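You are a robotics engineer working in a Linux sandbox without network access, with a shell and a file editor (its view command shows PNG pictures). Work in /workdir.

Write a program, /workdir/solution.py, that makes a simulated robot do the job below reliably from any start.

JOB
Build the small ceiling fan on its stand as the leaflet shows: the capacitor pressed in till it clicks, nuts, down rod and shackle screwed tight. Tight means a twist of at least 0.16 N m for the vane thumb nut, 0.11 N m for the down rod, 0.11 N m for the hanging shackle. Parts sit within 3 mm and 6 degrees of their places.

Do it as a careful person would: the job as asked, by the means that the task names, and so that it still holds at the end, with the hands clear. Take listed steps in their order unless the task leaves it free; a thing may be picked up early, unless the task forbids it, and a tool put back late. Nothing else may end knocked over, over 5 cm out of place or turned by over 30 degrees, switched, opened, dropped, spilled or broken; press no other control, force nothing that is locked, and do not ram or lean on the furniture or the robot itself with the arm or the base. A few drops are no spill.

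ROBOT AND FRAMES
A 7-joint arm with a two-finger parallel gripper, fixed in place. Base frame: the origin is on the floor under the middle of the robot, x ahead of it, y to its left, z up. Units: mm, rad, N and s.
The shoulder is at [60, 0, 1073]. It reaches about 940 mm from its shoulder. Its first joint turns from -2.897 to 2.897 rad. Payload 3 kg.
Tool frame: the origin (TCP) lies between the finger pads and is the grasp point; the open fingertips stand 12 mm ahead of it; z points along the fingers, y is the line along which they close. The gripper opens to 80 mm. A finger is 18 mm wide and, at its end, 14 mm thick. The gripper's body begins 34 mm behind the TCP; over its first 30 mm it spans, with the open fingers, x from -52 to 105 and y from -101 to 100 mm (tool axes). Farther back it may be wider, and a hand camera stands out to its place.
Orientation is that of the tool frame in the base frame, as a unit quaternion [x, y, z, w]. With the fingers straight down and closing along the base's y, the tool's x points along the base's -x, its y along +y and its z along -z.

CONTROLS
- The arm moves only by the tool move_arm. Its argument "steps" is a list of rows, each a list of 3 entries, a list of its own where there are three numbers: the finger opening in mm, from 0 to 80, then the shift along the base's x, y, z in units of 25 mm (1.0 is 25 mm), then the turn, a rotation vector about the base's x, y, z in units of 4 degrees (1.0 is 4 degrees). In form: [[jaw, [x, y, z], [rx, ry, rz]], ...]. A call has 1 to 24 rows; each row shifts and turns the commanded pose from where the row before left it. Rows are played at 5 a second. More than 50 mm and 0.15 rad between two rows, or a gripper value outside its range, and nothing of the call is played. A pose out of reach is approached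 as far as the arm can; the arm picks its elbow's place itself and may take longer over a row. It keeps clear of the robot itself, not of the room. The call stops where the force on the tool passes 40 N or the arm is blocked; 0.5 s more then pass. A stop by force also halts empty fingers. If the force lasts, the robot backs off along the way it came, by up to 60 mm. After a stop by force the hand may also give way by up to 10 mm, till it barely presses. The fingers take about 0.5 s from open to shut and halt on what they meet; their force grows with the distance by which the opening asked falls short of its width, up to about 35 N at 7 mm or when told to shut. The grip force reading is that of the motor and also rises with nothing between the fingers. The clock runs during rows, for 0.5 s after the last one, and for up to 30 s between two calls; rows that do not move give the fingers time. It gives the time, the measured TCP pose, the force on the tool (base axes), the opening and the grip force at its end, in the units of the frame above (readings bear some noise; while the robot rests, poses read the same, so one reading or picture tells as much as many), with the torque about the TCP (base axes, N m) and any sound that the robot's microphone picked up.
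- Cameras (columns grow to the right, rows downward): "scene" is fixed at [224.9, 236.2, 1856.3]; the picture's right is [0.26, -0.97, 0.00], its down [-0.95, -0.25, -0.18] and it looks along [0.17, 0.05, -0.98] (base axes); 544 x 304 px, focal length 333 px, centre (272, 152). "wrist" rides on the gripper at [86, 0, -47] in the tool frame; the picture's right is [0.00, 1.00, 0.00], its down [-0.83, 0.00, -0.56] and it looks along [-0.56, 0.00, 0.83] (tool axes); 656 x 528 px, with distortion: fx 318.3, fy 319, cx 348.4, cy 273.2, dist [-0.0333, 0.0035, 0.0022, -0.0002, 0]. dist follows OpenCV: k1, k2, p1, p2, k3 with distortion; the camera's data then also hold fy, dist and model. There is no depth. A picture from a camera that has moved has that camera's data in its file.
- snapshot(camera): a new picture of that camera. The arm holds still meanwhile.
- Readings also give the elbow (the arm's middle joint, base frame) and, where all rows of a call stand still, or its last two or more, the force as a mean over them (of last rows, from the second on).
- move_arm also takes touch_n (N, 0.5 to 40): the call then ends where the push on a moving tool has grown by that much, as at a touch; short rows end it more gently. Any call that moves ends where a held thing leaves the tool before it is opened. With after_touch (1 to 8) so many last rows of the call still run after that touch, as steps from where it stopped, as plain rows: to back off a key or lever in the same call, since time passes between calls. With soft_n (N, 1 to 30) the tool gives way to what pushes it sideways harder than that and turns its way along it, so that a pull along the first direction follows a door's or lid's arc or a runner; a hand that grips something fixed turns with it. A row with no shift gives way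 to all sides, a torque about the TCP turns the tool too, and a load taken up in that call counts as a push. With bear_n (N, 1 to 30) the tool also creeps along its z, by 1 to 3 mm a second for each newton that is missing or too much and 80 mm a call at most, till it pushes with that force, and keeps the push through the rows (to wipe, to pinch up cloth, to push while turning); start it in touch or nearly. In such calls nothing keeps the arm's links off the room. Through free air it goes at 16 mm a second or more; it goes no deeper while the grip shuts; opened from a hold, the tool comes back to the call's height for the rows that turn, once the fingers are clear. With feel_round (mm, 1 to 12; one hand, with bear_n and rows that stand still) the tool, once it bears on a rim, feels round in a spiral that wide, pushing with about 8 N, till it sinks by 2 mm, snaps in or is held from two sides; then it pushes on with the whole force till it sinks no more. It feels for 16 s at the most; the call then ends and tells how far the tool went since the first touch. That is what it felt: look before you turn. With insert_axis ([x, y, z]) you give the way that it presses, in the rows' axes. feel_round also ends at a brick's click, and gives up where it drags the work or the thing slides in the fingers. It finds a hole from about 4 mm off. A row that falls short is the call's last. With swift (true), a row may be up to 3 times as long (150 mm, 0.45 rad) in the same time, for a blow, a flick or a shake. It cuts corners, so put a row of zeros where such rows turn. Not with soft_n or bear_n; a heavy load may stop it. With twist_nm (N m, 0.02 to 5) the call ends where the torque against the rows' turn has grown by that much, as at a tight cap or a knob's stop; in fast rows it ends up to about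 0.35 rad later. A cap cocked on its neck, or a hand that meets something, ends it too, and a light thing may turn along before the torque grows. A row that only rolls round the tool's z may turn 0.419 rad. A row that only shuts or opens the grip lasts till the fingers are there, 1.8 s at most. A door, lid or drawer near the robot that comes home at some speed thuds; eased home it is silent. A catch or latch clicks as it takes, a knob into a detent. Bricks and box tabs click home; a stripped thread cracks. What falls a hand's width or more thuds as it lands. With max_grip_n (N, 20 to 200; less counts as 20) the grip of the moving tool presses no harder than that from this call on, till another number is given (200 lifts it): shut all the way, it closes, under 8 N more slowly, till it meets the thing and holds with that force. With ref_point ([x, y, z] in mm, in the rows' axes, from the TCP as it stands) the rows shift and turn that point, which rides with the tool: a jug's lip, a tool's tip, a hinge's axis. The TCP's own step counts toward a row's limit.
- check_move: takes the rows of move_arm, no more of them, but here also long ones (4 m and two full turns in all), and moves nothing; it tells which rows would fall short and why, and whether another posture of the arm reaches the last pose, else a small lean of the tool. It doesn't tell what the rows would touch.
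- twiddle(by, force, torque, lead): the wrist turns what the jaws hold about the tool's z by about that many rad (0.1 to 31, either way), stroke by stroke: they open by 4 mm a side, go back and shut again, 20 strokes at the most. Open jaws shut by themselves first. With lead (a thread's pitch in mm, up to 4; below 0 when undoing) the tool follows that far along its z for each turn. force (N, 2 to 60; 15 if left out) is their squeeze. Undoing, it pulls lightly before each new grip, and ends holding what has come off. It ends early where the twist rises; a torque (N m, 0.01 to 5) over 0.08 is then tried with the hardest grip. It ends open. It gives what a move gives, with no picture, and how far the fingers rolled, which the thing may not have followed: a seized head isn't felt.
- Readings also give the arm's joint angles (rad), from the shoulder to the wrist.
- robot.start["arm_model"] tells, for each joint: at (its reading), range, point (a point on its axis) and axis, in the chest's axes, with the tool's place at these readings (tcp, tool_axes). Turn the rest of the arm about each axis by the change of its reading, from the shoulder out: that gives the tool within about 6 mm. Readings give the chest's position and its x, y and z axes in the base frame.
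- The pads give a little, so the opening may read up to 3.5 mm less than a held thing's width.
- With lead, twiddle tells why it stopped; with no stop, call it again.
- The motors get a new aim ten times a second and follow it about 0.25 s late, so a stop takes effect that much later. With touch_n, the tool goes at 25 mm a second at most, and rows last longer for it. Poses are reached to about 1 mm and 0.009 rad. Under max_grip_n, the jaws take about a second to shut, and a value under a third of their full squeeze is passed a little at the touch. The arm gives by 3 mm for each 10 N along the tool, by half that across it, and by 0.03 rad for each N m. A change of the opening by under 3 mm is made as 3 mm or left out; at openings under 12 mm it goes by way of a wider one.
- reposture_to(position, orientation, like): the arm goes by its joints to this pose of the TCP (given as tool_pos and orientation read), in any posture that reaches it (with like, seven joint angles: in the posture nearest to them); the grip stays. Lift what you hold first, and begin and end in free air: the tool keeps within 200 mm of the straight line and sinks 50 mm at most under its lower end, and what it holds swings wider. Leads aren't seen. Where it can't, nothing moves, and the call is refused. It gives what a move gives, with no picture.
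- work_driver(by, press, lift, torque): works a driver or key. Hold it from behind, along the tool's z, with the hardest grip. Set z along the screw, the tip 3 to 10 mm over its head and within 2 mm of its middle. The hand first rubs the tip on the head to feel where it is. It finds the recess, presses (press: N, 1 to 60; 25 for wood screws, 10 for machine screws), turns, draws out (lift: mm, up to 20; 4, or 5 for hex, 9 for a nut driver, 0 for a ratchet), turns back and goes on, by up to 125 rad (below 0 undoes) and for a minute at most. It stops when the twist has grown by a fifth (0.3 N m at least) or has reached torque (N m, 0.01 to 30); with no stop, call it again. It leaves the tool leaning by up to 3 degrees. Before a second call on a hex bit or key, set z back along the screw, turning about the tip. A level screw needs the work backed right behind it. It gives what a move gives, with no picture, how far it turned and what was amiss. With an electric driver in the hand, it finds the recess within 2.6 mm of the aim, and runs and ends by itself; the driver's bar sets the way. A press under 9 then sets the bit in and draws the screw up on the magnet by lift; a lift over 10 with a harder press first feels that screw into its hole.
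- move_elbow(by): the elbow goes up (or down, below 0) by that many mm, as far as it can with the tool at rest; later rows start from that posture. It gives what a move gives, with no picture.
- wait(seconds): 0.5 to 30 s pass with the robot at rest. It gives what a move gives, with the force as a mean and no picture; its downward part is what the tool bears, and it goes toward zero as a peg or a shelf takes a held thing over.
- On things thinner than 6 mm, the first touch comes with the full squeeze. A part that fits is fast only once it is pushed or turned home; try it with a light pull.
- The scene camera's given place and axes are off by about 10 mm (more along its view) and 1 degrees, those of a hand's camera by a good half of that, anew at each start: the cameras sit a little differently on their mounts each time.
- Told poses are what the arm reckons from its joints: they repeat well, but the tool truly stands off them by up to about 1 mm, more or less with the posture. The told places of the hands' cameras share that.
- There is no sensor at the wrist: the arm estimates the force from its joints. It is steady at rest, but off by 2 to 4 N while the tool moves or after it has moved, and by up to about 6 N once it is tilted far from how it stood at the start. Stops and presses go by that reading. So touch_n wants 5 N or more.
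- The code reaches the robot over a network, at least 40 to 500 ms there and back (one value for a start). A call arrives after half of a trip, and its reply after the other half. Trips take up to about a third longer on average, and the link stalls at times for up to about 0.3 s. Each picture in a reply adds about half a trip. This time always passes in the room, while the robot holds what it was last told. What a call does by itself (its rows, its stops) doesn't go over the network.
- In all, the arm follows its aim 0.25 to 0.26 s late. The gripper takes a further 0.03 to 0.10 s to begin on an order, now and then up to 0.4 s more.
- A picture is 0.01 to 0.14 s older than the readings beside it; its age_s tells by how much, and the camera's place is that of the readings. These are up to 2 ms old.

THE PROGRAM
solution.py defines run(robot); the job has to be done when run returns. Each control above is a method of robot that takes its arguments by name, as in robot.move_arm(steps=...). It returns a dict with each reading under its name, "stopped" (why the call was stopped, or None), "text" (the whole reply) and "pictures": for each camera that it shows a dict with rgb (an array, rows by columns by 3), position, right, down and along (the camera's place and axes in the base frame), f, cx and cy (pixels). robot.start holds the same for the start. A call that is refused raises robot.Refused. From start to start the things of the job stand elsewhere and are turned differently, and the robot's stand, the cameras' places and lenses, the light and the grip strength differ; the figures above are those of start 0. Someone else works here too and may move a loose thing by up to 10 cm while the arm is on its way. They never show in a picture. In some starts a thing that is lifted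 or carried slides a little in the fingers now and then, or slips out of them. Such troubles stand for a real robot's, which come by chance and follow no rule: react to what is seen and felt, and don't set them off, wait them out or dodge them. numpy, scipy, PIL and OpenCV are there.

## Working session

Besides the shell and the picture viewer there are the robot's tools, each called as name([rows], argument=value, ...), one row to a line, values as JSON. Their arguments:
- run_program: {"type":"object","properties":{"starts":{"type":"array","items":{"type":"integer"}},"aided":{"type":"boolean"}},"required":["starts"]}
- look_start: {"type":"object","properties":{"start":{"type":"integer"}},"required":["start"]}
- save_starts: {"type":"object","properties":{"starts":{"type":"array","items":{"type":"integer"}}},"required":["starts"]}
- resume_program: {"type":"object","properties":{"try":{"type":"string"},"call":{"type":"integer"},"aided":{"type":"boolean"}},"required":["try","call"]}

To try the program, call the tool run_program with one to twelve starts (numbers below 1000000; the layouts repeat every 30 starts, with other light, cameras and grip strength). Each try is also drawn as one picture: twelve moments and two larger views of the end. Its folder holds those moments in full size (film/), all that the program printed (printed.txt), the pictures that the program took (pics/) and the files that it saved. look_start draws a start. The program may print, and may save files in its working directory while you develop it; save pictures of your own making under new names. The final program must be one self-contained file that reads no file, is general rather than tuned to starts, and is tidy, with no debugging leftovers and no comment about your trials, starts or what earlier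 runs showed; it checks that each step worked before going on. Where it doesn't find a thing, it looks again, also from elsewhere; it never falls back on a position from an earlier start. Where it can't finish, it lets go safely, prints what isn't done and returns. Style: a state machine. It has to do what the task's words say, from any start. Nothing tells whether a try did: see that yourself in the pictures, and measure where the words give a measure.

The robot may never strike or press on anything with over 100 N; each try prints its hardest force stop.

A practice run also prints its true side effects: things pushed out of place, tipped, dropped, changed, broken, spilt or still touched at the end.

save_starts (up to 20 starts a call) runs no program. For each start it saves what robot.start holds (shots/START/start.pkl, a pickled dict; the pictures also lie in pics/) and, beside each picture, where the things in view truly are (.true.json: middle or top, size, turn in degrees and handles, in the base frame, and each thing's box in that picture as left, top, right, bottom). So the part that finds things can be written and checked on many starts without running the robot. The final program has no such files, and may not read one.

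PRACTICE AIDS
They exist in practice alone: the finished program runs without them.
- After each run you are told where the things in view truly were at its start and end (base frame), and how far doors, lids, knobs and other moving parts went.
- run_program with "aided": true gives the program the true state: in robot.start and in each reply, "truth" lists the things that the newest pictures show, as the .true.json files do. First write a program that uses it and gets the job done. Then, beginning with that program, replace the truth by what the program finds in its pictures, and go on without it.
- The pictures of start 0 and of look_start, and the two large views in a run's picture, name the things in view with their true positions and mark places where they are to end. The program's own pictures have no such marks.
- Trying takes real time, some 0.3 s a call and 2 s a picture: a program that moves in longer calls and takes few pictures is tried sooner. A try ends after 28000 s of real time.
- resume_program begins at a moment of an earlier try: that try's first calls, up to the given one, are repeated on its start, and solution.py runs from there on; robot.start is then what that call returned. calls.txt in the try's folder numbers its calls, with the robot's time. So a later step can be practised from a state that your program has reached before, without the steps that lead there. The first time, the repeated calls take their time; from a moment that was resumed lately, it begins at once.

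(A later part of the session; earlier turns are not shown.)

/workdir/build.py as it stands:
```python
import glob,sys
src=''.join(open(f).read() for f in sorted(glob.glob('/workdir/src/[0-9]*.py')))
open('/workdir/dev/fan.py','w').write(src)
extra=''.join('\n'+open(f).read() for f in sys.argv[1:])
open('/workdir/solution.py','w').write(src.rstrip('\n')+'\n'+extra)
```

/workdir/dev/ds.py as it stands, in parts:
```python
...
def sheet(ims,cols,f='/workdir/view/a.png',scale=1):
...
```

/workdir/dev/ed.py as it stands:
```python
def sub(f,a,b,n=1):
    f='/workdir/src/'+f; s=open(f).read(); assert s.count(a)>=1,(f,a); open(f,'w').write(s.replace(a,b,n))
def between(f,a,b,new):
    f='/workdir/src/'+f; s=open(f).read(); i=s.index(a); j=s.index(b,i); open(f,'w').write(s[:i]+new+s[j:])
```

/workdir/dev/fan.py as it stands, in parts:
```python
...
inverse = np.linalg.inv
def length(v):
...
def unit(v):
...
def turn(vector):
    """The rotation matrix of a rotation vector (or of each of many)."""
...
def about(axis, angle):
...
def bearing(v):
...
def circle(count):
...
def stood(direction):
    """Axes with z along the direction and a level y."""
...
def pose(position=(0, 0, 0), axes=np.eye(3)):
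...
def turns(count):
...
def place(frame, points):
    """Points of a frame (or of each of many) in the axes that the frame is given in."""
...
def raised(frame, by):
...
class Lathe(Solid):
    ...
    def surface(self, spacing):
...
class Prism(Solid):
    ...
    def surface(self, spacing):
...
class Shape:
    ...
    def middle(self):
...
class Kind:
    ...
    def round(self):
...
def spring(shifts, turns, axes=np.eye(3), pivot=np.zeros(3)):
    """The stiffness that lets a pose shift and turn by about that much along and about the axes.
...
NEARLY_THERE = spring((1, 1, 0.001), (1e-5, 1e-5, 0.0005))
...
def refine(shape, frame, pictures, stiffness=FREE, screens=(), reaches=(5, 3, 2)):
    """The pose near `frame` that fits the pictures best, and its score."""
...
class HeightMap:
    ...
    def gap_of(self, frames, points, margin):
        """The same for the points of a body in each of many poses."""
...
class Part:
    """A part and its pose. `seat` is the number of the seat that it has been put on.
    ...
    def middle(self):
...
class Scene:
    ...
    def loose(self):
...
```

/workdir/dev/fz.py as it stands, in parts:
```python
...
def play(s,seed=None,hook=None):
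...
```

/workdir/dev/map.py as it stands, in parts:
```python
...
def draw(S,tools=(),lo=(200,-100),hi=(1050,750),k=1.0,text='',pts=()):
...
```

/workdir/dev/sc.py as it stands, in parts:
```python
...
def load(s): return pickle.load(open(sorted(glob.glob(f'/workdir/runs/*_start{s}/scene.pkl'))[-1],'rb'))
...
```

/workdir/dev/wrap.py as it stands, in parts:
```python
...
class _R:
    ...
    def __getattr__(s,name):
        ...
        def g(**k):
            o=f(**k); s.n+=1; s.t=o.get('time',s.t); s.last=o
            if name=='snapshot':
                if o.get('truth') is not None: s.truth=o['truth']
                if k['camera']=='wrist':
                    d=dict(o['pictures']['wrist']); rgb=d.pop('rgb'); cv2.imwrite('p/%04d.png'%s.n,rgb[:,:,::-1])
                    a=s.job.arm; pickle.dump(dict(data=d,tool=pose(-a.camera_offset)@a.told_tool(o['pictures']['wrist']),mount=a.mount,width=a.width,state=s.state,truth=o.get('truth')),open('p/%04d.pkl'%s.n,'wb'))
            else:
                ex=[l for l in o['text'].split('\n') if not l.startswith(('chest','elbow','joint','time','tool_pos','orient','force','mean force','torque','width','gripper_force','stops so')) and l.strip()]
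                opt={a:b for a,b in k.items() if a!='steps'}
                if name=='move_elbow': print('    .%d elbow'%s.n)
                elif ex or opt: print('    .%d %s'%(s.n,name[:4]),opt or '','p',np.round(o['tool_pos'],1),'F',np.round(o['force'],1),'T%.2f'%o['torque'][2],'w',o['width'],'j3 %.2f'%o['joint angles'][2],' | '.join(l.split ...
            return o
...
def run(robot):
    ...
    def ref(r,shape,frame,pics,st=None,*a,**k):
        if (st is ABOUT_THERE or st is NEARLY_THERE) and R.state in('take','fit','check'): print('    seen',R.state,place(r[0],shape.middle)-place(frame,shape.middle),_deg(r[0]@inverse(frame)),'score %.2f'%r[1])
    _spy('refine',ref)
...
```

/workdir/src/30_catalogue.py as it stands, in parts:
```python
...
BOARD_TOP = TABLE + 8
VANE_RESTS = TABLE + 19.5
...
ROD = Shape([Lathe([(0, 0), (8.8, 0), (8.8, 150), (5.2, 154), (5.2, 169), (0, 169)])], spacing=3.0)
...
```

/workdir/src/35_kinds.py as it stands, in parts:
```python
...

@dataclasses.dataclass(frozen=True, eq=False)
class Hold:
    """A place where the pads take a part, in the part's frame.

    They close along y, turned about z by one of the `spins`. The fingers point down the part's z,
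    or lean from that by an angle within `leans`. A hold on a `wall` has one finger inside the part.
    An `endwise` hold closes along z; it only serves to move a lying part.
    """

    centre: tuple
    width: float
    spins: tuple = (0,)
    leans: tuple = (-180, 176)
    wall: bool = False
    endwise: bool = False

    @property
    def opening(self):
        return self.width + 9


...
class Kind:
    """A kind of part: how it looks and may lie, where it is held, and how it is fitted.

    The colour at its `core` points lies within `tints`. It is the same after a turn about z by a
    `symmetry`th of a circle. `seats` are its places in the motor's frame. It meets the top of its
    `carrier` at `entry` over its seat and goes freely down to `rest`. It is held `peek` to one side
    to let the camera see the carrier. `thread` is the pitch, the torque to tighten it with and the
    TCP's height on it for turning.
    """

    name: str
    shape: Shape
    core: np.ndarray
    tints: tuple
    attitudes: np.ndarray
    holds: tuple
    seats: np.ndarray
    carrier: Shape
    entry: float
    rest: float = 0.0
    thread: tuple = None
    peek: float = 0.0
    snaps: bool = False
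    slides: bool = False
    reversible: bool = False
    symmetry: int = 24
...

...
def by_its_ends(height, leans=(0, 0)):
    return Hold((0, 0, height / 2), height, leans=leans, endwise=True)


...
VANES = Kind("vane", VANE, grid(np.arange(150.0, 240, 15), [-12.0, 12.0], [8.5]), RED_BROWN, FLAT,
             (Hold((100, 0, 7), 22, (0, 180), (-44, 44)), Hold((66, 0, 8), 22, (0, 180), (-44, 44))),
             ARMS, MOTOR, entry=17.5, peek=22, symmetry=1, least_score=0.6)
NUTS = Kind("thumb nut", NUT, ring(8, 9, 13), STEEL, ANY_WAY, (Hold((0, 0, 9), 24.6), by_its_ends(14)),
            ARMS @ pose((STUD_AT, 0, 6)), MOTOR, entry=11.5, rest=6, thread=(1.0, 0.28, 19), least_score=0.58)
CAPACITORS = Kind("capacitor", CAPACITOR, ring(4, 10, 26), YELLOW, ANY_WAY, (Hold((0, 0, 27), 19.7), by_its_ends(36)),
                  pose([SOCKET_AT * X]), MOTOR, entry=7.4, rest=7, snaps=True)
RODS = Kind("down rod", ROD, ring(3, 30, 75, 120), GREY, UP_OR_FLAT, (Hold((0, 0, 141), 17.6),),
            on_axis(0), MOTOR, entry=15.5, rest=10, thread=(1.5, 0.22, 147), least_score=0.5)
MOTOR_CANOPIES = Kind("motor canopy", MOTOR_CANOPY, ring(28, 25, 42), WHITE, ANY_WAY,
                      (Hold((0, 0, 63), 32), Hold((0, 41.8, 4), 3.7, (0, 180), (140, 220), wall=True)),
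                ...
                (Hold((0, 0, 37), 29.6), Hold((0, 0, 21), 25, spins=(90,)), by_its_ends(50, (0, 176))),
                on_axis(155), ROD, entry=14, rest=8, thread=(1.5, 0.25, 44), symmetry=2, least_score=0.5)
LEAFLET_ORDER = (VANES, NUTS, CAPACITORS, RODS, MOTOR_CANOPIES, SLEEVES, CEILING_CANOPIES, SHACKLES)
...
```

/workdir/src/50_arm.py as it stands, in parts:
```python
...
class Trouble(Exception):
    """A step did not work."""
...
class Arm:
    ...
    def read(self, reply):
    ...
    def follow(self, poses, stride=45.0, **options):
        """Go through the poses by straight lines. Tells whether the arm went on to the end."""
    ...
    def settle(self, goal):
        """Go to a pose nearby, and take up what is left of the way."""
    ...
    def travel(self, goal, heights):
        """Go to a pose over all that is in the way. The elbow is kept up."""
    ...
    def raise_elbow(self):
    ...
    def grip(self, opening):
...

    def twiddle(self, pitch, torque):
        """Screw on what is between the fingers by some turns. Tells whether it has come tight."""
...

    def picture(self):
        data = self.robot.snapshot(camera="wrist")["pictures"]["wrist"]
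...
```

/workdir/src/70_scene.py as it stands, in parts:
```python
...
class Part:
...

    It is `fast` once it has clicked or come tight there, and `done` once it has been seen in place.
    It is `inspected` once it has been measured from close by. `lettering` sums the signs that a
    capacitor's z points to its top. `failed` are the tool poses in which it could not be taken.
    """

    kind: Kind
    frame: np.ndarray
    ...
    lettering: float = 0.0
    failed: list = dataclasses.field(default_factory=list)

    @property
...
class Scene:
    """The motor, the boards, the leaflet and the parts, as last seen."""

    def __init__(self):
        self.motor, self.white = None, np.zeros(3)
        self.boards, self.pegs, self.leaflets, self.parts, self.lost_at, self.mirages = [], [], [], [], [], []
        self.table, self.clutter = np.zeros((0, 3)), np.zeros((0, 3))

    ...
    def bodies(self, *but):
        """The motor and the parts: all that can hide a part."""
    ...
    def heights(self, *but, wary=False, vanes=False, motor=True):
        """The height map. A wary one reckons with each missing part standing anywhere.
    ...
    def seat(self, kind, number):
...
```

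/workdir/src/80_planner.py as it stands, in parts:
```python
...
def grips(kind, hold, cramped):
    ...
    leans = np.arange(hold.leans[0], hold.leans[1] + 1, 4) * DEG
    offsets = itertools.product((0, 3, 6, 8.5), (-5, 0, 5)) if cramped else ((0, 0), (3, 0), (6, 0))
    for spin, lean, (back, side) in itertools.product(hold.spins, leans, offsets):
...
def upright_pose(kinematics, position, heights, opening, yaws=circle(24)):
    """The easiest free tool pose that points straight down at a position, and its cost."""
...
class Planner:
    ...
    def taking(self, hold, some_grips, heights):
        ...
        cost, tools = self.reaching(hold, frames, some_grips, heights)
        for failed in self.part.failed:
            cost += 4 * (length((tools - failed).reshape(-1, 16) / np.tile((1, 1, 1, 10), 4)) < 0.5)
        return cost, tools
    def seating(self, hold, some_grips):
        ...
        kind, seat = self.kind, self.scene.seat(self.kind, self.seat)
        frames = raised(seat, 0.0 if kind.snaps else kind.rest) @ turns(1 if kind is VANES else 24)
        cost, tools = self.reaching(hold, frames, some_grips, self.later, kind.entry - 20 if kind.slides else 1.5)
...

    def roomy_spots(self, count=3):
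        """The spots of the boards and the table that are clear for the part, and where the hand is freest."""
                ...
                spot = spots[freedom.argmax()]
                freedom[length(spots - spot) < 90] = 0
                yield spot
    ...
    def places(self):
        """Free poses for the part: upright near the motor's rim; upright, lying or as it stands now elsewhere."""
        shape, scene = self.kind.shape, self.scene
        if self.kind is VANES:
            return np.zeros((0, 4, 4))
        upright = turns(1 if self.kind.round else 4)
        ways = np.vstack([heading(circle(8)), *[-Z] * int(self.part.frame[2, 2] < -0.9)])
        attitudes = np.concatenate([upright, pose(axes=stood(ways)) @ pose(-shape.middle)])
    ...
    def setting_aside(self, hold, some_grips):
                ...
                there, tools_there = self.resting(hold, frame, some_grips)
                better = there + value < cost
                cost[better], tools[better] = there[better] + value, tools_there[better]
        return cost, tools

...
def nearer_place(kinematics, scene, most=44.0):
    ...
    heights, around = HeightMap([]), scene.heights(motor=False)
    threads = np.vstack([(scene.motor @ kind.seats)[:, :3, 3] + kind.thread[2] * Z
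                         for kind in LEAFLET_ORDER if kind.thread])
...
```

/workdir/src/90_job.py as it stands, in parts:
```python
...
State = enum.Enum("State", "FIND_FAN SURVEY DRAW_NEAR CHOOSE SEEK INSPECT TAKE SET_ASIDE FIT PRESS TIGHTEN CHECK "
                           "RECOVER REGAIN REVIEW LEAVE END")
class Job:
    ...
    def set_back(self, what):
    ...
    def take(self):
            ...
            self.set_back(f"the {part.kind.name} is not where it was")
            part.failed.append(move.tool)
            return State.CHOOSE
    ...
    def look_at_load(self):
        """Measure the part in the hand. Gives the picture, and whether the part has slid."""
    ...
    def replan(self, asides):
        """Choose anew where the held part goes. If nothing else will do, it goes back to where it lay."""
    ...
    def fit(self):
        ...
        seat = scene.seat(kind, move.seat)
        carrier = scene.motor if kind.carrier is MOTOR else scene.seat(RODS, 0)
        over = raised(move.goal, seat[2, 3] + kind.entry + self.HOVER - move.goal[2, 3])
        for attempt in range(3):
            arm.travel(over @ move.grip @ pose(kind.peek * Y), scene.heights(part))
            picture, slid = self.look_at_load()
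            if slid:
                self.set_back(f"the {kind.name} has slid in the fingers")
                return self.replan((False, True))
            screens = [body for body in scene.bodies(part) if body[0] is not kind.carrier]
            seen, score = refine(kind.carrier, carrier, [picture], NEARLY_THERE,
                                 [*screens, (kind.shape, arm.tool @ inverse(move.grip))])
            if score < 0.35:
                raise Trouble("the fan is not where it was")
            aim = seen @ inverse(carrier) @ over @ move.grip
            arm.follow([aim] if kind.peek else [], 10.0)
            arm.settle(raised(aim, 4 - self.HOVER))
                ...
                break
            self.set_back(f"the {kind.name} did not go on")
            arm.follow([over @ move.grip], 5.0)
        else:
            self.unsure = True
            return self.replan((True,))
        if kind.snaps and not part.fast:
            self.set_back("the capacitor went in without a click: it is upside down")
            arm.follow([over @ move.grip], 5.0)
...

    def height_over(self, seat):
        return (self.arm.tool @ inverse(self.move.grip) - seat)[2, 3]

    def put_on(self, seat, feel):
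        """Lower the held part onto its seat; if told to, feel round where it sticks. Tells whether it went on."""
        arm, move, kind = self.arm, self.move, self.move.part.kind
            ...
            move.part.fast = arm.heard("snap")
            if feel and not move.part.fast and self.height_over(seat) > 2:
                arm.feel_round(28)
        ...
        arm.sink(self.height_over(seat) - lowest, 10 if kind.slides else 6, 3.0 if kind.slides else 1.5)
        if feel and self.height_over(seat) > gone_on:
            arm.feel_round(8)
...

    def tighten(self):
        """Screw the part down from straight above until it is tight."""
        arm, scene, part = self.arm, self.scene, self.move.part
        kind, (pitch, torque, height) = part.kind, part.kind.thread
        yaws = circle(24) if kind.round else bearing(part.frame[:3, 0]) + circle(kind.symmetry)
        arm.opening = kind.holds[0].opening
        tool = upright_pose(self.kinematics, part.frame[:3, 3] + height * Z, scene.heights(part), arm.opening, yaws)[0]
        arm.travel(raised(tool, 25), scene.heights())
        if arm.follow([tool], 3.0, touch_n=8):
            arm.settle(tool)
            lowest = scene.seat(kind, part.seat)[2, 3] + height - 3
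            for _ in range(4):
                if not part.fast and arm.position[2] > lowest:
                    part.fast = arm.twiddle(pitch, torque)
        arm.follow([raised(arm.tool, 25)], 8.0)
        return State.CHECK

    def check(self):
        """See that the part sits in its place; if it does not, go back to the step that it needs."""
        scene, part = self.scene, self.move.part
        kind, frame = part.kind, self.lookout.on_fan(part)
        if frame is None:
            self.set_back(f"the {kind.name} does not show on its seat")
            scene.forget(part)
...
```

```bash
cd /workdir; cat > dev/e1.py <<'E'
from ed import *
sub('80_planner.py','def roomy_spots(self, count=3):','def roomy_spots(self, count=4):')
sub('80_planner.py','freedom[length(spots - spot) < 90] = 0','freedom[length(spots - spot) < 150] = 0')
sub('80_planner.py','''                better = there + value < cost
                cost[better], tools[better] = there[better] + value, tools_there[better]
''','''                there += value + length((frame - self.part.frame)[:3, 3]) / 300
                better = there < cost
                cost[better], tools[better] = there[better], tools_there[better]
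''')
E
cd dev; python e1.py; cd ..; python build.py dev/wrap.py; cd dev; export OMP_NUM_THREADS=1; (python fz.py 0 1; python fz.py 0 2) > /tmp/a0 2>&1 & (python fz.py 1 1; python fz.py 1 2) > /tmp/a1 2>&1; wait; cat /tmp/a0 /tmp/a1 | grep -c .;  cat /tmp/a0 /tmp/a1 | grep "FAIL\|Error" | sed 's/ [0-9]*\/[0-9]*//g'
```

```text
32
15 115 32s shift 0 | vanDROP(384,534,754 t0) | **FAIL vane** | thuDROP(504,410,819 t180) | thu>(287,680,761 t90) | thu | mot>(782,-76,774 t0) | cei>(343,630,772 t0) | cap>(710,96,758 t90) | cap>(500,375,830 t0) | capDROP(495,384,822 t90) | cap>(500,375,830 t0) | dowDROP(522,439,821 t90) | **FAIL down rod** | motDROP(785,-14,774 t0) | ceiDROP(424,582,772 t180) | ceiH1>(782,-76,779 t90) | cei | sha
17 117 19s shift 0 | thu>(600,341,819 t0) | vanDROP(430,408,758 t0) | **FAIL vane** | thuDROP(711,28,755 t0) | cap>(505,255,830 t0) | capDROP(522,293,822 t90) | capH1>(363,629,758 t90) | cap | sle | ceiDROP(611,35,772 t0) | sha>(778,-12,761 t90) | sha
19 119 15s shift 0 | vanDROP(428,512,754 t0) | thuDROP(651,293,747 t0) | cap>(353,670,758 t90) | cap>(606,348,830 t0) | dowDROP(719,289,756 t90) | **FAIL down rod** | sleDROP(596,212,755 t0) | shaDROP(690,217,760 t90) | sha>(660,121,761 t90) | sha
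21 121 16s shift 33 | vanDROP(427,553,749 t0) | **FAIL vane** | thuDROP(698,370,747 t0) | thu | mot>(376,665,782 t0) | thu | cap>(282,509,758 t90) | cap>(603,432,830 t0) | capDROP(597,471,830 t0) | dowDROP(728,289,757 t90) | dow>(656,183,757 t90) | dow | sleDROP(617,441,827 t0) | shaDROP(687,194,760 t90) | sha
24 124 19s shift 0 | vanDROP(432,492,747 t0) | **FAIL vane** | dow>(802,-172,825 t0) | thuDROP(694,284,747 t0) | cap>(310,437,758 t90) | cap>(597,332,830 t0) | motDROP(761,249,782 t0) | sleDROP(629,356,827 t0) | sha>(777,-147,753 t90) | shaDROP(686,99,760 t90) | sha
11 211 20s shift 33 | vanDROP(412,551,746 t0) | **FAIL vane** | mot>(814,-34,774 t0) | thuDROP(634,528,819 t0) | cap>(604,432,830 t0) | capDROP(587,446,822 t90) | capH1>(375,658,758 t90) | cap>(604,432,830 t0) | sleDROP(602,332,754 t90) | sle | sha
15 215 26s shift 0 | vanDROP(371,550,754 t0) | **FAIL vane** | thuDROP(588,342,747 t0) | mot>(782,-76,774 t0) | **FAIL thumb nut** | cei>(343,630,772 t0) | cap>(710,96,758 t90) | cap>(500,375,830 t0) | dowDROP(758,235,757 t90) | **FAIL down rod** | motDROP(587,293,774 t0) | ceiDROP(426,570,772 t180) | ceiH1>(782,-76,779 t90) | cei | shaDROP(553,316,752 t90) | **FAIL shackle**
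17 217 20s shift 0 | thu>(600,341,819 t0) | vanH1 | vanDROP(421,449,754 t0) | **FAIL vane** | cap>(505,255,830 t0) | dowDROP(644,194,829 t90) | dow>(-47,600,749 t90) | dow | motDROP(752,95,782 t0) | sleDROP(548,103,754 t90) | sleH1>(619,-29,762 t90) | sle | ceiDROP(677,-50,772 t0) | sha>(778,-12,761 t90) | sha
21 221 17s shift 33 | vanDROP(382,551,754 t0) | thu | mot>(376,665,782 t0) | thuDROP(701,543,747 t180) | **FAIL thumb nut** | cap>(282,509,758 t90) | cap>(603,432,830 t0) | sleDROP(604,287,755 t0) | shaDROP(627,449,824 t90) | shaH2>(638,201,761 t90) | sha
24 224 19s shift 0 | vanDROP(460,464,746 t0) | **FAIL vane** | dow>(802,-172,825 t0) | thu | cap>(310,437,758 t90) | cap>(597,332,830 t0) | dowDROP(617,145,757 t90) | dow>(802,-172,749 t90) | dow | motDROP(740,253,782 t0) | sleDROP(616,68,763 t0) | ceiDROP(596,229,764 t0) | sha>(777,-147,753 t90) | sha
27 227 11s shift 0 | vanDROP(402,529,754 t0) | cap>(776,-152,750 t90) | cap | dowDROP(612,343,749 t90) | **FAIL down rod** | motDROP(701,287,791 t90) | mot | ceiDROP(569,313,764 t180) | ceiH1>(609,160,787 t90) | cei | sha
14 114 38s shift 33 | vanDROP(224,687,746 t0) | thuDROP(435,495,747 t180) | **FAIL thumb nut** | cap>(704,134,750 t90) | cap>(420,555,830 t0) | capDROP(374,646,822 t90) | cap>(704,134,750 t90) | cap>(420,555,830 t0) | motDROP(576,489,782 t0) | sleDROP(432,569,826 t90) | sleH1>(483,361,762 t90) | sle | sha>(654,159,753 t90) | shaDROP(621,289,760 t90) | sha
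16 116 35s shift 44 | thuDROP(614,383,747 t180) | **FAIL thumb nut** | cap>(630,228,758 t90) | cap>(603,436,830 t0) | dowDROP(840,216,757 t90) | sha>(629,193,761 t90) | mot>(824,-51,774 t0) | cei>(524,249,764 t0) | dow>(770,191,757 t90) | dow | motDROP(663,275,782 t0) | sleDROP(665,152,762 t90) | sle | ceiDROP(531,270,764 t0) | shaDROP(666,183,760 t90) | sha
18 118 26s shift 0 | vanDROP(596,116,746 t0) | **FAIL vane** | thu>(591,325,761 t90) | thuDROP(682,157,747 t180) | **FAIL thumb nut** | cap>(591,325,758 t90) | capDROP(607,134,750 t90) | capH1>(591,325,758 t90) | cap | dowDROP(665,-227,757 t90) | **FAIL down rod** | sleDROP(521,-244,763 t0) | ceiDROP(492,-245,772 t180) | ceiH1>(519,-284,787 t90) | cei | shaH2>(494,-334,761 t90) | shaDROP(552,-153,752 t90) | sha
20 120 23s shift 0 | vanDROP(339,558,754 t0) | thuDROP(675,440,747 t0) | **FAIL thumb nut** | cap>(223,702,758 t90) | capDROP(321,583,758 t90) | **FAIL capacitor** | dowDROP(648,335,757 t90) | mot>(728,148,782 t0) | dow>(22,706,757 t90) | dow | motDROP(646,297,782 t0) | sle>(745,166,762 t90) | sleDROP(672,244,762 t90) | sle | ceiDROP(683,49,772 t0) | shaDROP(612,190,760 t90) | sha>(657,184,761 t90) | sha
23 123 41s shift 0 | thu>(496,441,819 t0) | thu>(374,401,819 t0) | vanDROP(254,575,754 t0) | **FAIL vane** | thuDROP(440,518,824 t90) | thuH1>(221,689,761 t90) | thu | dow>(723,-44,825 t0) | capH1>(798,81,750 t90) | capDROP(749,127,750 t90) | cap>(798,81,750 t90) | cap | dowDROP(711,1,749 t90) | dow>(723,-44,749 t90) | dow | motDROP(577,298,782 t0) | sleDROP(535,191,762 t90) | sleH1>(723,-44,754 t90) | sle | ceiDROP(660,132,772 t180) | ceiH1>(673,-44,779 t90) | cei | shaH2>(674,166,761 t90) | shaDROP(639,180,760 t90) | sha>(674,166,761 t90) | sha
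25 125 15s shift 0 | vanDROP(374,430,754 t0) | thuDROP(601,268,747 t0) | thu | **FAIL thumb nut** | cap>(779,-217,750 t90) | cap | sleDROP(750,197,754 t90) | sle>(779,-217,754 t90) | sle | ceiDROP(615,-3,772 t180) | ceiH1>(585,42,787 t90) | cei | sha
28 128 15s shift 44 | vanDROP(370,662,754 t0) | cap>(638,201,758 t90) | cap>(630,438,830 t0) | capDROP(630,441,830 t0) | dowDROP(859,252,757 t90) | **FAIL down rod** | motDROP(787,289,782 t0) | sleDROP(662,380,754 t90) | sle | shaDROP(806,187,760 t90) | sha>(780,131,761 t90) | sha
12 212 12s shift 0 | vanDROP(316,468,754 t0) | thu | cap>(528,339,830 t0) | capDROP(487,393,830 t0) | motDROP(661,218,782 t0) | sleDROP(529,288,754 t90) | **FAIL sleeve** | ceiDROP(622,153,772 t0)
14 214 25s shift 33 | thuDROP(489,522,747 t180) | **FAIL thumb nut** | cap>(704,134,750 t90) | cap>(420,555,830 t0) | capDROP(424,580,822 t90) | cap>(85,640,758 t90) | cap>(420,555,830 t0) | dowDROP(493,489,757 t90) | **FAIL down rod** | motDROP(536,452,782 t0) | ceiDROP(465,337,772 t180) | ceiH1>(483,325,787 t90) | cei | sha>(654,159,753 t90) | sha
18 218 32s shift 0 | vanDROP(569,261,754 t0) | thuDROP(568,-140,747 t180) | thu>(591,325,761 t90) | thu | **FAIL thumb nut** | cap>(591,325,758 t90) | capDROP(607,298,758 t90) | cap | motDROP(574,-312,782 t0) | sleDROP(581,-151,755 t0) | ceiDROP(522,-215,772 t0) | shaH2>(494,-334,761 t90) | shaDROP(549,-293,760 t90) | sha>(494,-334,761 t90) | sha
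20 220 14s shift 0 | vanDROP(339,557,754 t0) | **FAIL vane** | thuDROP(670,441,747 t180) | **FAIL thumb nut** | cap>(223,702,758 t90) | cap | dowDROP(659,298,757 t90) | dow>(22,706,757 t90) | dow | motDROP(652,325,782 t0) | sle>(745,166,762 t90) | sle | ceiDROP(633,13,764 t0) | shaDROP(607,247,760 t90) | sha
23 223 37s shift 0 | thu>(496,441,819 t0) | thu>(374,401,819 t0) | vanH1 | vanDROP(283,551,755 t0) | vanH1 | thuDROP(473,440,819 t0) | dow>(723,-44,825 t0) | capH1>(798,81,750 t90) | capDROP(815,73,758 t180) | **FAIL capacitor** | dowDROP(701,-22,749 t90) | dow>(723,-44,749 t90) | dow | sleDROP(482,426,827 t0) | ceiDROP(635,137,772 t0) | shaH2>(674,166,761 t90) | sha
25 225 17s shift 0 | vanDROP(383,463,754 t0) | **FAIL vane** | thuDROP(512,289,819 t0) | cap>(779,-217,750 t90) | capDROP(682,1,758 t90) | cei>(754,-192,764 t0) | cap | shaDROP(570,198,752 t90) | shaH2>(674,60,761 t90) | sha
28 228 18s shift 44 | vanDROP(450,648,754 t0) | **FAIL vane** | cap>(638,201,758 t90) | cap>(630,438,830 t0) | capDROP(645,443,822 t90) | cap>(638,201,758 t90) | cap>(630,438,830 t0) | motDROP(721,382,782 t0) | ceiDROP(672,260,772 t180) | ceiH1>(638,201,787 t90) | cei | sha
```

```bash
cd /workdir; cat > dev/e1.py <<'E'
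from ed import *
# kinds
sub('35_kinds.py','''@dataclasses.dataclass(frozen=True, eq=False)
class Kind:''','''@dataclasses.dataclass(frozen=True)
class Thread:
    """A thread's pitch, the twist in N m that makes it tight, and the TCP's height and squeeze for turning it."""

    pitch: float
    tight: float
    height: float
    squeeze: float = 15.0


@dataclasses.dataclass(frozen=True, eq=False)
class Kind:''')
sub('35_kinds.py','''    to let the camera see the carrier. `thread` is the pitch, the torque to tighten it with and the
    TCP's height on it for turning.
''','''    to let the camera see the carrier.
''')
sub('35_kinds.py','thread: tuple = None','thread: Thread = None')
sub('35_kinds.py','thread=(1.0, 0.28, 19), least_score=0.58','thread=Thread(1.0, 0.16, 19), least_score=0.58')
sub('35_kinds.py','thread=(1.5, 0.22, 147)','thread=Thread(1.5, 0.11, 147, squeeze=30)')
sub('35_kinds.py','thread=(1.5, 0.25, 44)','thread=Thread(1.5, 0.11, 44)')
sub('35_kinds.py','''    An `endwise` hold closes along z; it only serves to move a lying part.
''','''    An `endwise` hold closes along z. A `makeshift` hold only serves to move the part elsewhere.
''')
sub('35_kinds.py','''    endwise: bool = False
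''','''    endwise: bool = False
    makeshift: bool = False
''')
sub('35_kinds.py','leans=leans, endwise=True)','leans=leans, endwise=True, makeshift=True)')
sub('35_kinds.py','''             (Hold((100, 0, 7), 22, (0, 180), (-44, 44)), Hold((66, 0, 8), 22, (0, 180), (-44, 44))),
''','''             (Hold((100, 0, 7), 22, (0, 180), (-44, 44)), Hold((66, 0, 8), 22, (0, 180), (-44, 44)),
              *(Hold((x, 0, 8), 41.2 + x / 16, (0, 180), (-44, 44), makeshift=True) for x in (140, 185, 230))),
''')
sub('35_kinds.py','''UP_OR_FLAT, (Hold((0, 0, 141), 17.6),),
''','''UP_OR_FLAT,
            (Hold((0, 0, 141), 17.6), *(Hold((0, 0, z), 17.6, leans=(44, 136), makeshift=True) for z in (80, 30))),
''')
sub('80_planner.py','kind.thread[2] * Z','kind.thread.height * Z')
sub('80_planner.py','offsets = itertools.product((0, 3, 6, 8.5), (-5, 0, 5)) if cramped','offsets = itertools.product((0, 3, 4.5, 6, 8.5), (-5, 0, 5)) if cramped')
sub('80_planner.py','''        frames = raised(seat, 0.0 if kind.snaps else kind.rest)''','''        if hold.makeshift:
            return np.full(len(some_grips), np.inf), some_grips
        frames = raised(seat, 0.0 if kind.snaps else kind.rest)''')
sub('80_planner.py','''        if self.kind is VANES:
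            return np.zeros((0, 4, 4))
''','''        if self.kind is VANES:
            frames = scene.boards[0] @ pose([(-150, y, VANE_RESTS - BOARD_TOP + 0.3) for y in (-85, 0, 85)])
            return frames[self.later.gap_of(frames, shape.surface(4.0), 8) > -0.5]
''')
sub('80_planner.py','''"""Free poses for the part: upright near the motor's rim; upright, lying or as it stands now elsewhere."""''',
'''"""Free poses for the part: a vane's on the rests; others' near the motor's rim, and at roomy spots."""''')
sub('80_planner.py','''        for failed in self.part.failed:
''','''        for failed in self.scene.failed:
''')
sub('70_scene.py','''    failed: list = dataclasses.field(default_factory=list)
''','''    tightenings: int = 0
''')
between('70_scene.py','''    It is `fast` once''','''    kind: Kind''','''    It is `fast` once it has clicked or come tight there, and `done` once it has been seen in place.
    It is `inspected` once it has been measured from close by where it now lies, and `fresh` until
    that has first happened. `lettering` sums the signs that a capacitor's z points to its top.
    """

''')
sub('70_scene.py','''    """The motor, the boards, the leaflet and the parts, as last seen."""
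''','''    """The motor, the boards, the leaflet and the parts, as last seen. `failed` are grips that did not work."""
''')
sub('70_scene.py','''        self.boards, self.pegs, self.leaflets, self.parts, self.lost_at, self.mirages = [], [], [], [], [], []
''','''        self.boards, self.pegs, self.leaflets, self.parts = [], [], [], []
        self.lost_at, self.mirages, self.failed = [], [], []
''')
sub('90_job.py','part.failed.append(move.tool)','scene.failed.append(move.tool)',2)
# arm
between('50_arm.py','    def twiddle','    def picture','''    def twiddle(self, thread, torque):
        """Screw on what is between the fingers by some turns. Tells whether it has come tight.

        It ends open and in an easy posture; a wrist near its stop goes back by half a turn.
        """
        opening = self.opening
        self.read(self.robot.twiddle(by=31, lead=thread.pitch, force=thread.squeeze, torque=torque))
        tight, self.opening = "rose to the torque" in self.text, self.width
        if self.width < opening - 3:
            self.grip(opening + 3)
        low, high = self.kinematics.range[6]
        if not low + 0.4 < self.joints[6] < high - 0.4:
            back = np.sign((low + high) / 2 - self.joints[6]) * np.array([0.5, 1]) * np.pi
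            self.follow(self.tool @ pose(axes=about(Z, back)))
        self.raise_elbow()
        return tight

''')
between('90_job.py','    def tighten','    def check','''    def tighten(self):
        """Screw the part down from straight above until it is tight.

        The twist asked has a margin, which is lessened if the fingers slip before they reach it.
        """
        arm, scene, part = self.arm, self.scene, self.move.part
        kind, thread = part.kind, part.kind.thread
        torque = thread.tight + max(0.12 - 0.025 * part.tightenings, 0.05)
        part.tightenings += 1
        yaws = circle(24) if kind.round else bearing(part.frame[:3, 0]) + circle(kind.symmetry)
        arm.opening = kind.holds[0].opening
        tool = upright_pose(self.kinematics, part.frame[:3, 3] + thread.height * Z, scene.heights(part), arm.opening, yaws)[0]
        arm.travel(raised(tool, 25), scene.heights())
        if arm.follow([tool], 3.0, touch_n=8):
            arm.settle(tool)
            lowest = scene.seat(kind, part.seat)[2, 3] + thread.height - 3
            for _ in range(4):
                if not part.fast and arm.position[2] > lowest:
                    part.fast = arm.twiddle(thread, torque)
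        arm.follow([raised(arm.tool, 25)], 8.0)
        return State.CHECK

''')
between('90_job.py','''        carrier = scene.motor if kind.carrier''','''            self.set_back(f"the {kind.name} did not go on")''','''        over = raised(move.goal, seat[2, 3] + kind.entry + self.HOVER - move.goal[2, 3])
        for _ in range(3):
            sides = over @ move.grip @ pose([kind.peek * Y, -kind.peek * Y])
            arm.travel(sides[length(sides[:, :3, 3] - self.kinematics.shoulder).argmin()], scene.heights(part))
            picture, slid = self.look_at_load()
            if slid:
                self.set_back(f"the {kind.name} has slid in the fingers")
                return self.replan((False, True))
            aim = self.carrier_shift(picture) @ over @ move.grip
            arm.follow([aim] if kind.peek else [], 10.0)
            arm.settle(raised(aim, 4 - self.HOVER))
            if self.put_on(seat):
                break
''')
sub('90_job.py','''    def height_over(self, seat):''','''    def carrier_shift(self, picture):
        """How far to the side the motor or the rod shows from where it is reckoned to be."""
        scene, part = self.scene, self.move.part
        shape, frame, stiffness = part.kind.carrier, scene.motor, NEARLY_THERE
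        if shape is ROD:
            frame = scene.seat(RODS, 0)
            stiffness = spring((1, 1, 0.03), (1e-5,) * 3, stood(unit(picture.eye - place(frame, 160 * Z))))
        screens = [body for body in scene.bodies(part) if body[0] is not shape]
        seen, score = refine(shape, frame, [picture], stiffness,
                             [*screens, (part.kind.shape, self.arm.tool @ inverse(self.move.grip))])
        if score < 0.35:
            raise Trouble("the fan is not where it was")
        return pose((1, 1, 0) * (seen - frame)[:3, 3]) @ pose(seen[:3, 3] * 0) if shape is ROD else seen @ inverse(frame)

    def height_over(self, seat):''')
sub('90_job.py','pose((1, 1, 0) * (seen - frame)[:3, 3]) @ pose(seen[:3, 3] * 0) if shape is ROD else seen @ inverse(frame)','pose((0, 0, (frame - seen)[2, 3])) @ seen @ inverse(frame)')
sub('90_job.py','''    def put_on(self, seat, feel):
        """Lower the held part onto its seat; if told to, feel round where it sticks. Tells whether it went on."""''','''    def put_on(self, seat):
        """Lower the held part onto its seat, and feel round where it sticks. Tells whether it went on."""''')
sub('90_job.py','if feel and not move.part.fast','if not move.part.fast')
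sub('90_job.py','if feel and self.height_over','if self.height_over')
sub('90_job.py','''        self.unsure = True
        if arm.load is None and arm.opening == 0:''','''        self.unsure = True
        if move is not None and arm.opening == 0:
            scene.failed.append(move.tool)
        if arm.load is None and arm.opening == 0:''')
E
cd dev; python e1.py; cd ..; sed -i "s/'j3 %.2f'%o\['joint angles'\]\[2\]/'j3 %.2f j7 %.2f'%(o['joint angles'][2],o['joint angles'][6])/; s/if (st is ABOUT_THERE or st is NEARLY_THERE) and R.state in/if (st is ABOUT_THERE or st is NEARLY_THERE or shape is ROD and R.state=='fit' and a) and R.state in/" dev/wrap.py; python build.py dev/wrap.py; cd dev; export OMP_NUM_THREADS=1; (python fz.py 0 1; python fz.py 0 2) > /tmp/a0 2>&1 & (python fz.py 1 1; python fz.py 1 2) > /tmp/a1 2>&1; wait; cat /tmp/a0 /tmp/a1 | grep -c .;  cat /tmp/a0 /tmp/a1 | grep "Error"; python - <<'E'
import re
for l in open('/tmp/a0').readlines()+open('/tmp/a1').readlines():
    t=l.split('|')
    for i,x in enumerate(t):
        if 'FAIL' in x: print(t[0][:12],[y for y in t[max(1,i-3):i] if 'DROP' in y or '>' in y][-2:],x)
E
```

```text
32
15 115 32s s [' vanDROP(384,534,754 t0) ']  **FAIL vane** 
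15 115 32s s [' cap>(500,375,830 t0) 42/48 ', ' dowDROP(522,439,821 t90) ']  **FAIL down rod** 
17 117 18s s [' thu>(600,341,819 t0) 4/4 ', ' vanDROP(430,408,758 t0) ']  **FAIL vane** 
19 119 16s s [' cap>(606,348,830 t0) 34/56 ', ' dowDROP(719,289,756 t90) ']  **FAIL down rod** 
21 121 16s s [' vanDROP(427,553,749 t0) ']  **FAIL vane** 
24 124 19s s [' vanDROP(432,492,747 t0) ']  **FAIL vane** 
11 211 21s s [' vanDROP(412,551,746 t0) ']  **FAIL vane** 
15 215 31s s [' vanDROP(371,550,754 t0) ']  **FAIL vane** 
15 215 31s s [' thuDROP(588,342,747 t0) ', ' mot>(782,-76,774 t0) 8/8 ']  **FAIL thumb nut** 
15 215 31s s [' ceiH1>(782,-76,779 t90) 52/38 ', ' shaDROP(553,316,752 t90) ']  **FAIL shackle**

17 217 19s s [' thu>(600,341,819 t0) 4/4 ', ' vanDROP(421,449,754 t0) ']  **FAIL vane** 
21 221 18s s [' mot>(376,665,782 t0) 12/12 ', ' thuDROP(701,543,747 t180) ']  **FAIL thumb nut** 
24 224 20s s [' vanDROP(460,464,746 t0) ']  **FAIL vane** 
27 227 12s s [' cap>(776,-152,750 t90) 6/6 ', ' dowDROP(612,343,749 t90) ']  **FAIL down rod** 
14 114 37s s [' vanDROP(224,687,746 t0) ', ' thuDROP(435,495,747 t180) ']  **FAIL thumb nut** 
16 116 37s s [' thuDROP(614,383,747 t180) ']  **FAIL thumb nut** 
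18 118 29s s [' vanDROP(596,116,746 t0) ']  **FAIL vane** 
18 118 29s s [' thu>(591,325,761 t90) 18/18 ', ' thuDROP(682,157,747 t180) ']  **FAIL thumb nut** 
18 118 29s s [' capH1>(591,325,758 t90) 30/30 ', ' dowDROP(665,-227,757 t90) ']  **FAIL down rod** 
20 120 24s s [' vanDROP(339,558,754 t0) ', ' thuDROP(675,440,747 t0) ']  **FAIL thumb nut** 
20 120 24s s [' cap>(223,702,758 t90) 2/2 ', ' capDROP(321,583,758 t90) ']  **FAIL capacitor** 
25 125 15s s [' vanDROP(374,430,754 t0) ', ' thuDROP(601,268,747 t0) ']  **FAIL thumb nut** 
28 128 16s s [' capDROP(630,441,830 t0) ', ' dowDROP(859,252,757 t90) ']  **FAIL down rod** 
12 212 12s s [' motDROP(661,218,782 t0) ', ' sleDROP(529,288,754 t90) ']  **FAIL sleeve** 
14 214 25s s [' thuDROP(489,522,747 t180) ']  **FAIL thumb nut** 
18 218 32s s [' thuDROP(568,-140,747 t180) ', ' thu>(591,325,761 t90) 18/18 ']  **FAIL thumb nut** 
20 220 17s s [' vanH4>(224,634,766 t0) 12/12 ', ' thuDROP(670,441,747 t180) ']  **FAIL thumb nut** 
23 223 39s s [' capH1>(798,81,750 t90) 0/0 ', ' capDROP(815,73,758 t180) ']  **FAIL capacitor** 
25 225 19s s [' vanDROP(383,463,754 t0) ']  **FAIL vane** 
28 228 20s s [' vanDROP(450,648,754 t0) ']  **FAIL vane** 
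```

```bash
cd /workdir/dev; cat > t25.py <<'E'
import fz,map,ds,sys,pickle,copy,numpy as np,fan as F,io,contextlib
cases=[]
def hook(S,K,k):
    cases.append(dict(s=s,kind=k.name,motor=S.motor,parts=[(p.kind.name,p.frame.copy(),p.seat) for p in S.parts]))
for seed in map(int,sys.argv[2:]):
    s=seed%100
    with contextlib.redirect_stdout(io.StringIO()): fz.play(s,seed,hook)
pickle.dump(cases,open('/tmp/cases%s.pkl'%sys.argv[1],'wb'))
E
cat > cs.py <<'E'
import fz,map,ds,pickle,glob,numpy as np,fan as F
def cases():
    for f in sorted(glob.glob('/tmp/cases?.pkl')):
        for c in pickle.load(open(f,'rb')):
            S,K=fz.scene(c['s']); S.motor=c['motor']; S.parts=[F.Part(fz.KN[n],f,seat) for n,f,seat in c['parts']]
            yield c['s'],S,K,fz.KN[c['kind']]
if __name__=='__main__':
    ims=[]
    for i,(s,S,K,k) in enumerate(cases()):
        ps=[p for p in S.loose() if p.kind is k]; p=min(ps,key=lambda p:F.length(p.middle-S.motor[:3,3])); c=p.middle[:2].round()
        ims.append(map.draw(S,lo=c-200,hi=c+200,k=.75,text='%d: %d %s r%.0f'%(i,s,k.name,F.length(c-(60,0))),pts=[p.middle])[:300,:300])
    ds.sheet(ims,6)
E
export OMP_NUM_THREADS=1; python t25.py 0 115 117 119 121 124 211 215 221 227 & python t25.py 1 114 116 118 120 125 128 212 214 223 ; wait; python cs.py
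```

```text
Traceback (most recent call last):
  File "/workdir/dev/t25.py", line 5, in <module>
    for seed in map(int,sys.argv[2:]):
                ~~~^^^^^^^^^^^^^^^^^^
TypeError: 'module' object is not callable
Traceback (most recent call last):
  File "/workdir/dev/t25.py", line 5, in <module>
    for seed in map(int,sys.argv[2:]):
                ~~~^^^^^^^^^^^^^^^^^^
TypeError: 'module' object is not callable
Traceback (most recent call last):
  File "/workdir/dev/cs.py", line 12, in <module>
    ds.sheet(ims,6)
    ~~~~~~~~^^^^^^^
  File "/workdir/dev/ds.py", line 7, in sheet
    h=max(i.shape[0] for i in ims); w=max(i.shape[1] for i in ims)
ValueError: max() iterable argument is empty
```

View /workdir/view/a.png

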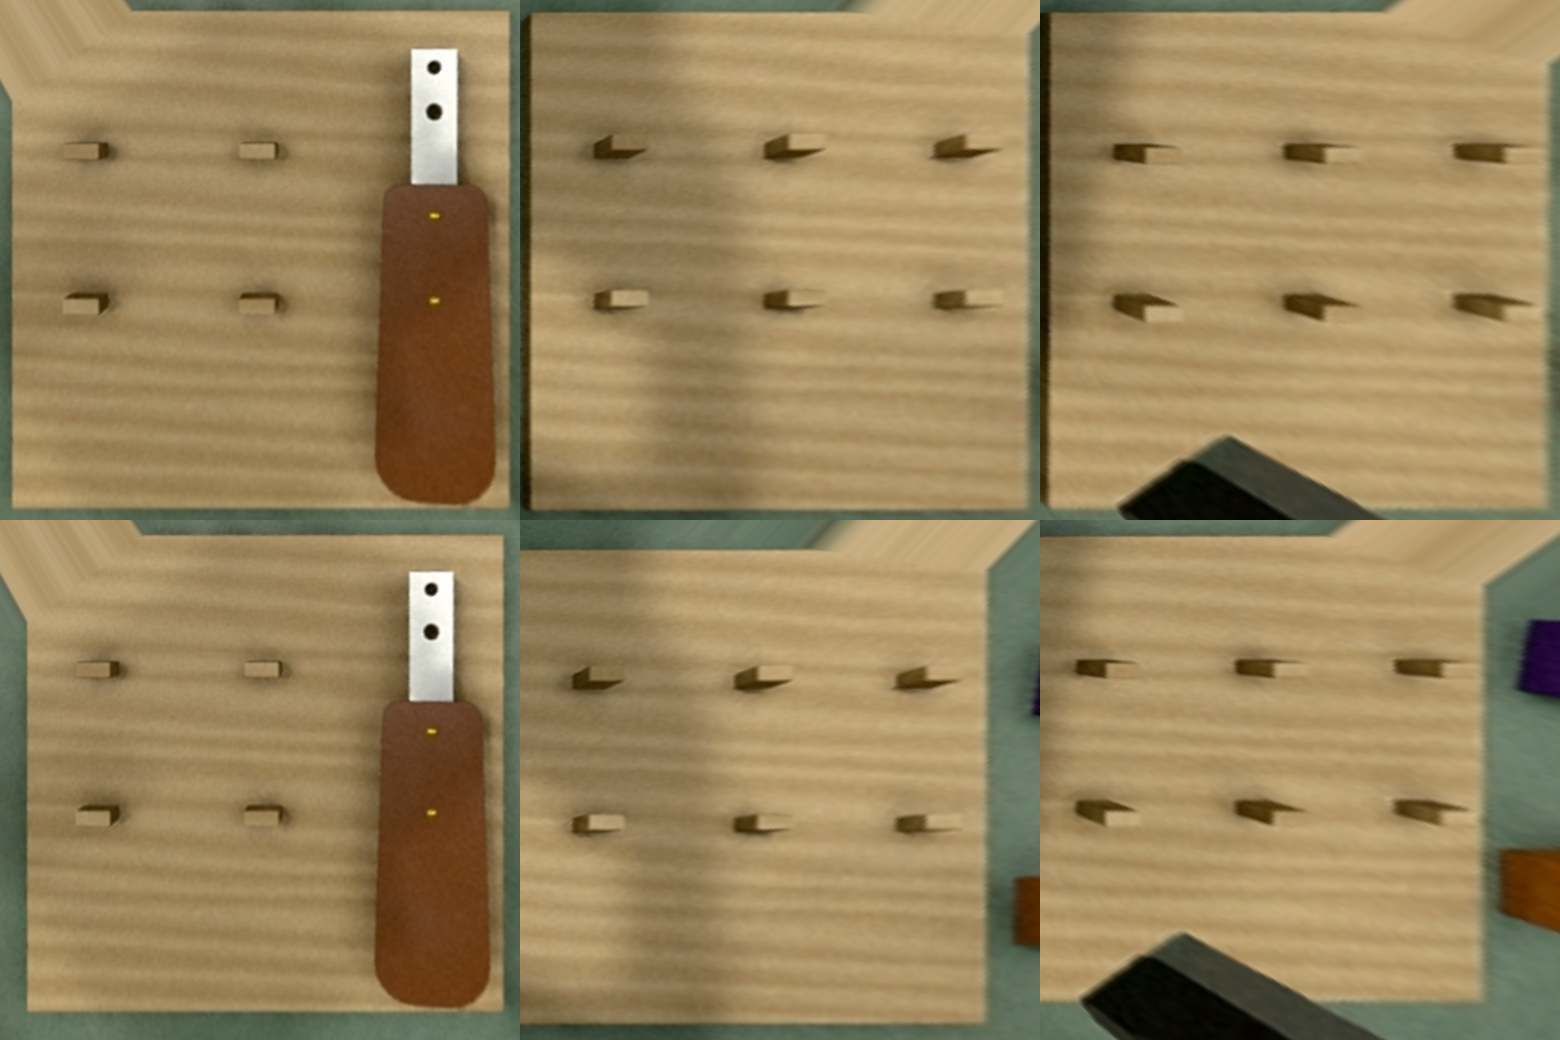

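```bash
cd /workdir/dev; mv map.py hm.py; sed -i 's/import fz,map,ds/import fz,hm,ds/; s/map\.draw/hm.draw/' t25.py cs.py; export OMP_NUM_THREADS=1; python t25.py 0 115 117 119 121 124 211 215 221 227 & python t25.py 1 114 116 118 120 125 128 212 214 223 ; wait; python cs.py && echo ok
```

```text
ok
```

```bash
cd /workdir; ls; wc -l src/*.py; ls runs | tail -20
```

```text
build.py
dev
explib.py
mont.py
pics
runs
shots
solution.py
src
start0
survey.py
survey.txt
view
    18 src/00_head.py
   104 src/10_geometry.py
   152 src/20_shapes.py
    65 src/30_catalogue.py
   120 src/35_kinds.py
   251 src/40_vision.py
   204 src/50_arm.py
    87 src/60_world.py
   238 src/70_scene.py
   273 src/80_planner.py
   214 src/85_eyes.py
   370 src/90_job.py
  2096 total
015_start20
015_start21
015_start22
015_start23
015_start24
015_start25
015_start26
015_start29
016_start25
016_start27
017_start27
018_start27
019_start27
020_start27
021_start16
021_start18
021_start21
021_start23
021_start24
021_start28
```

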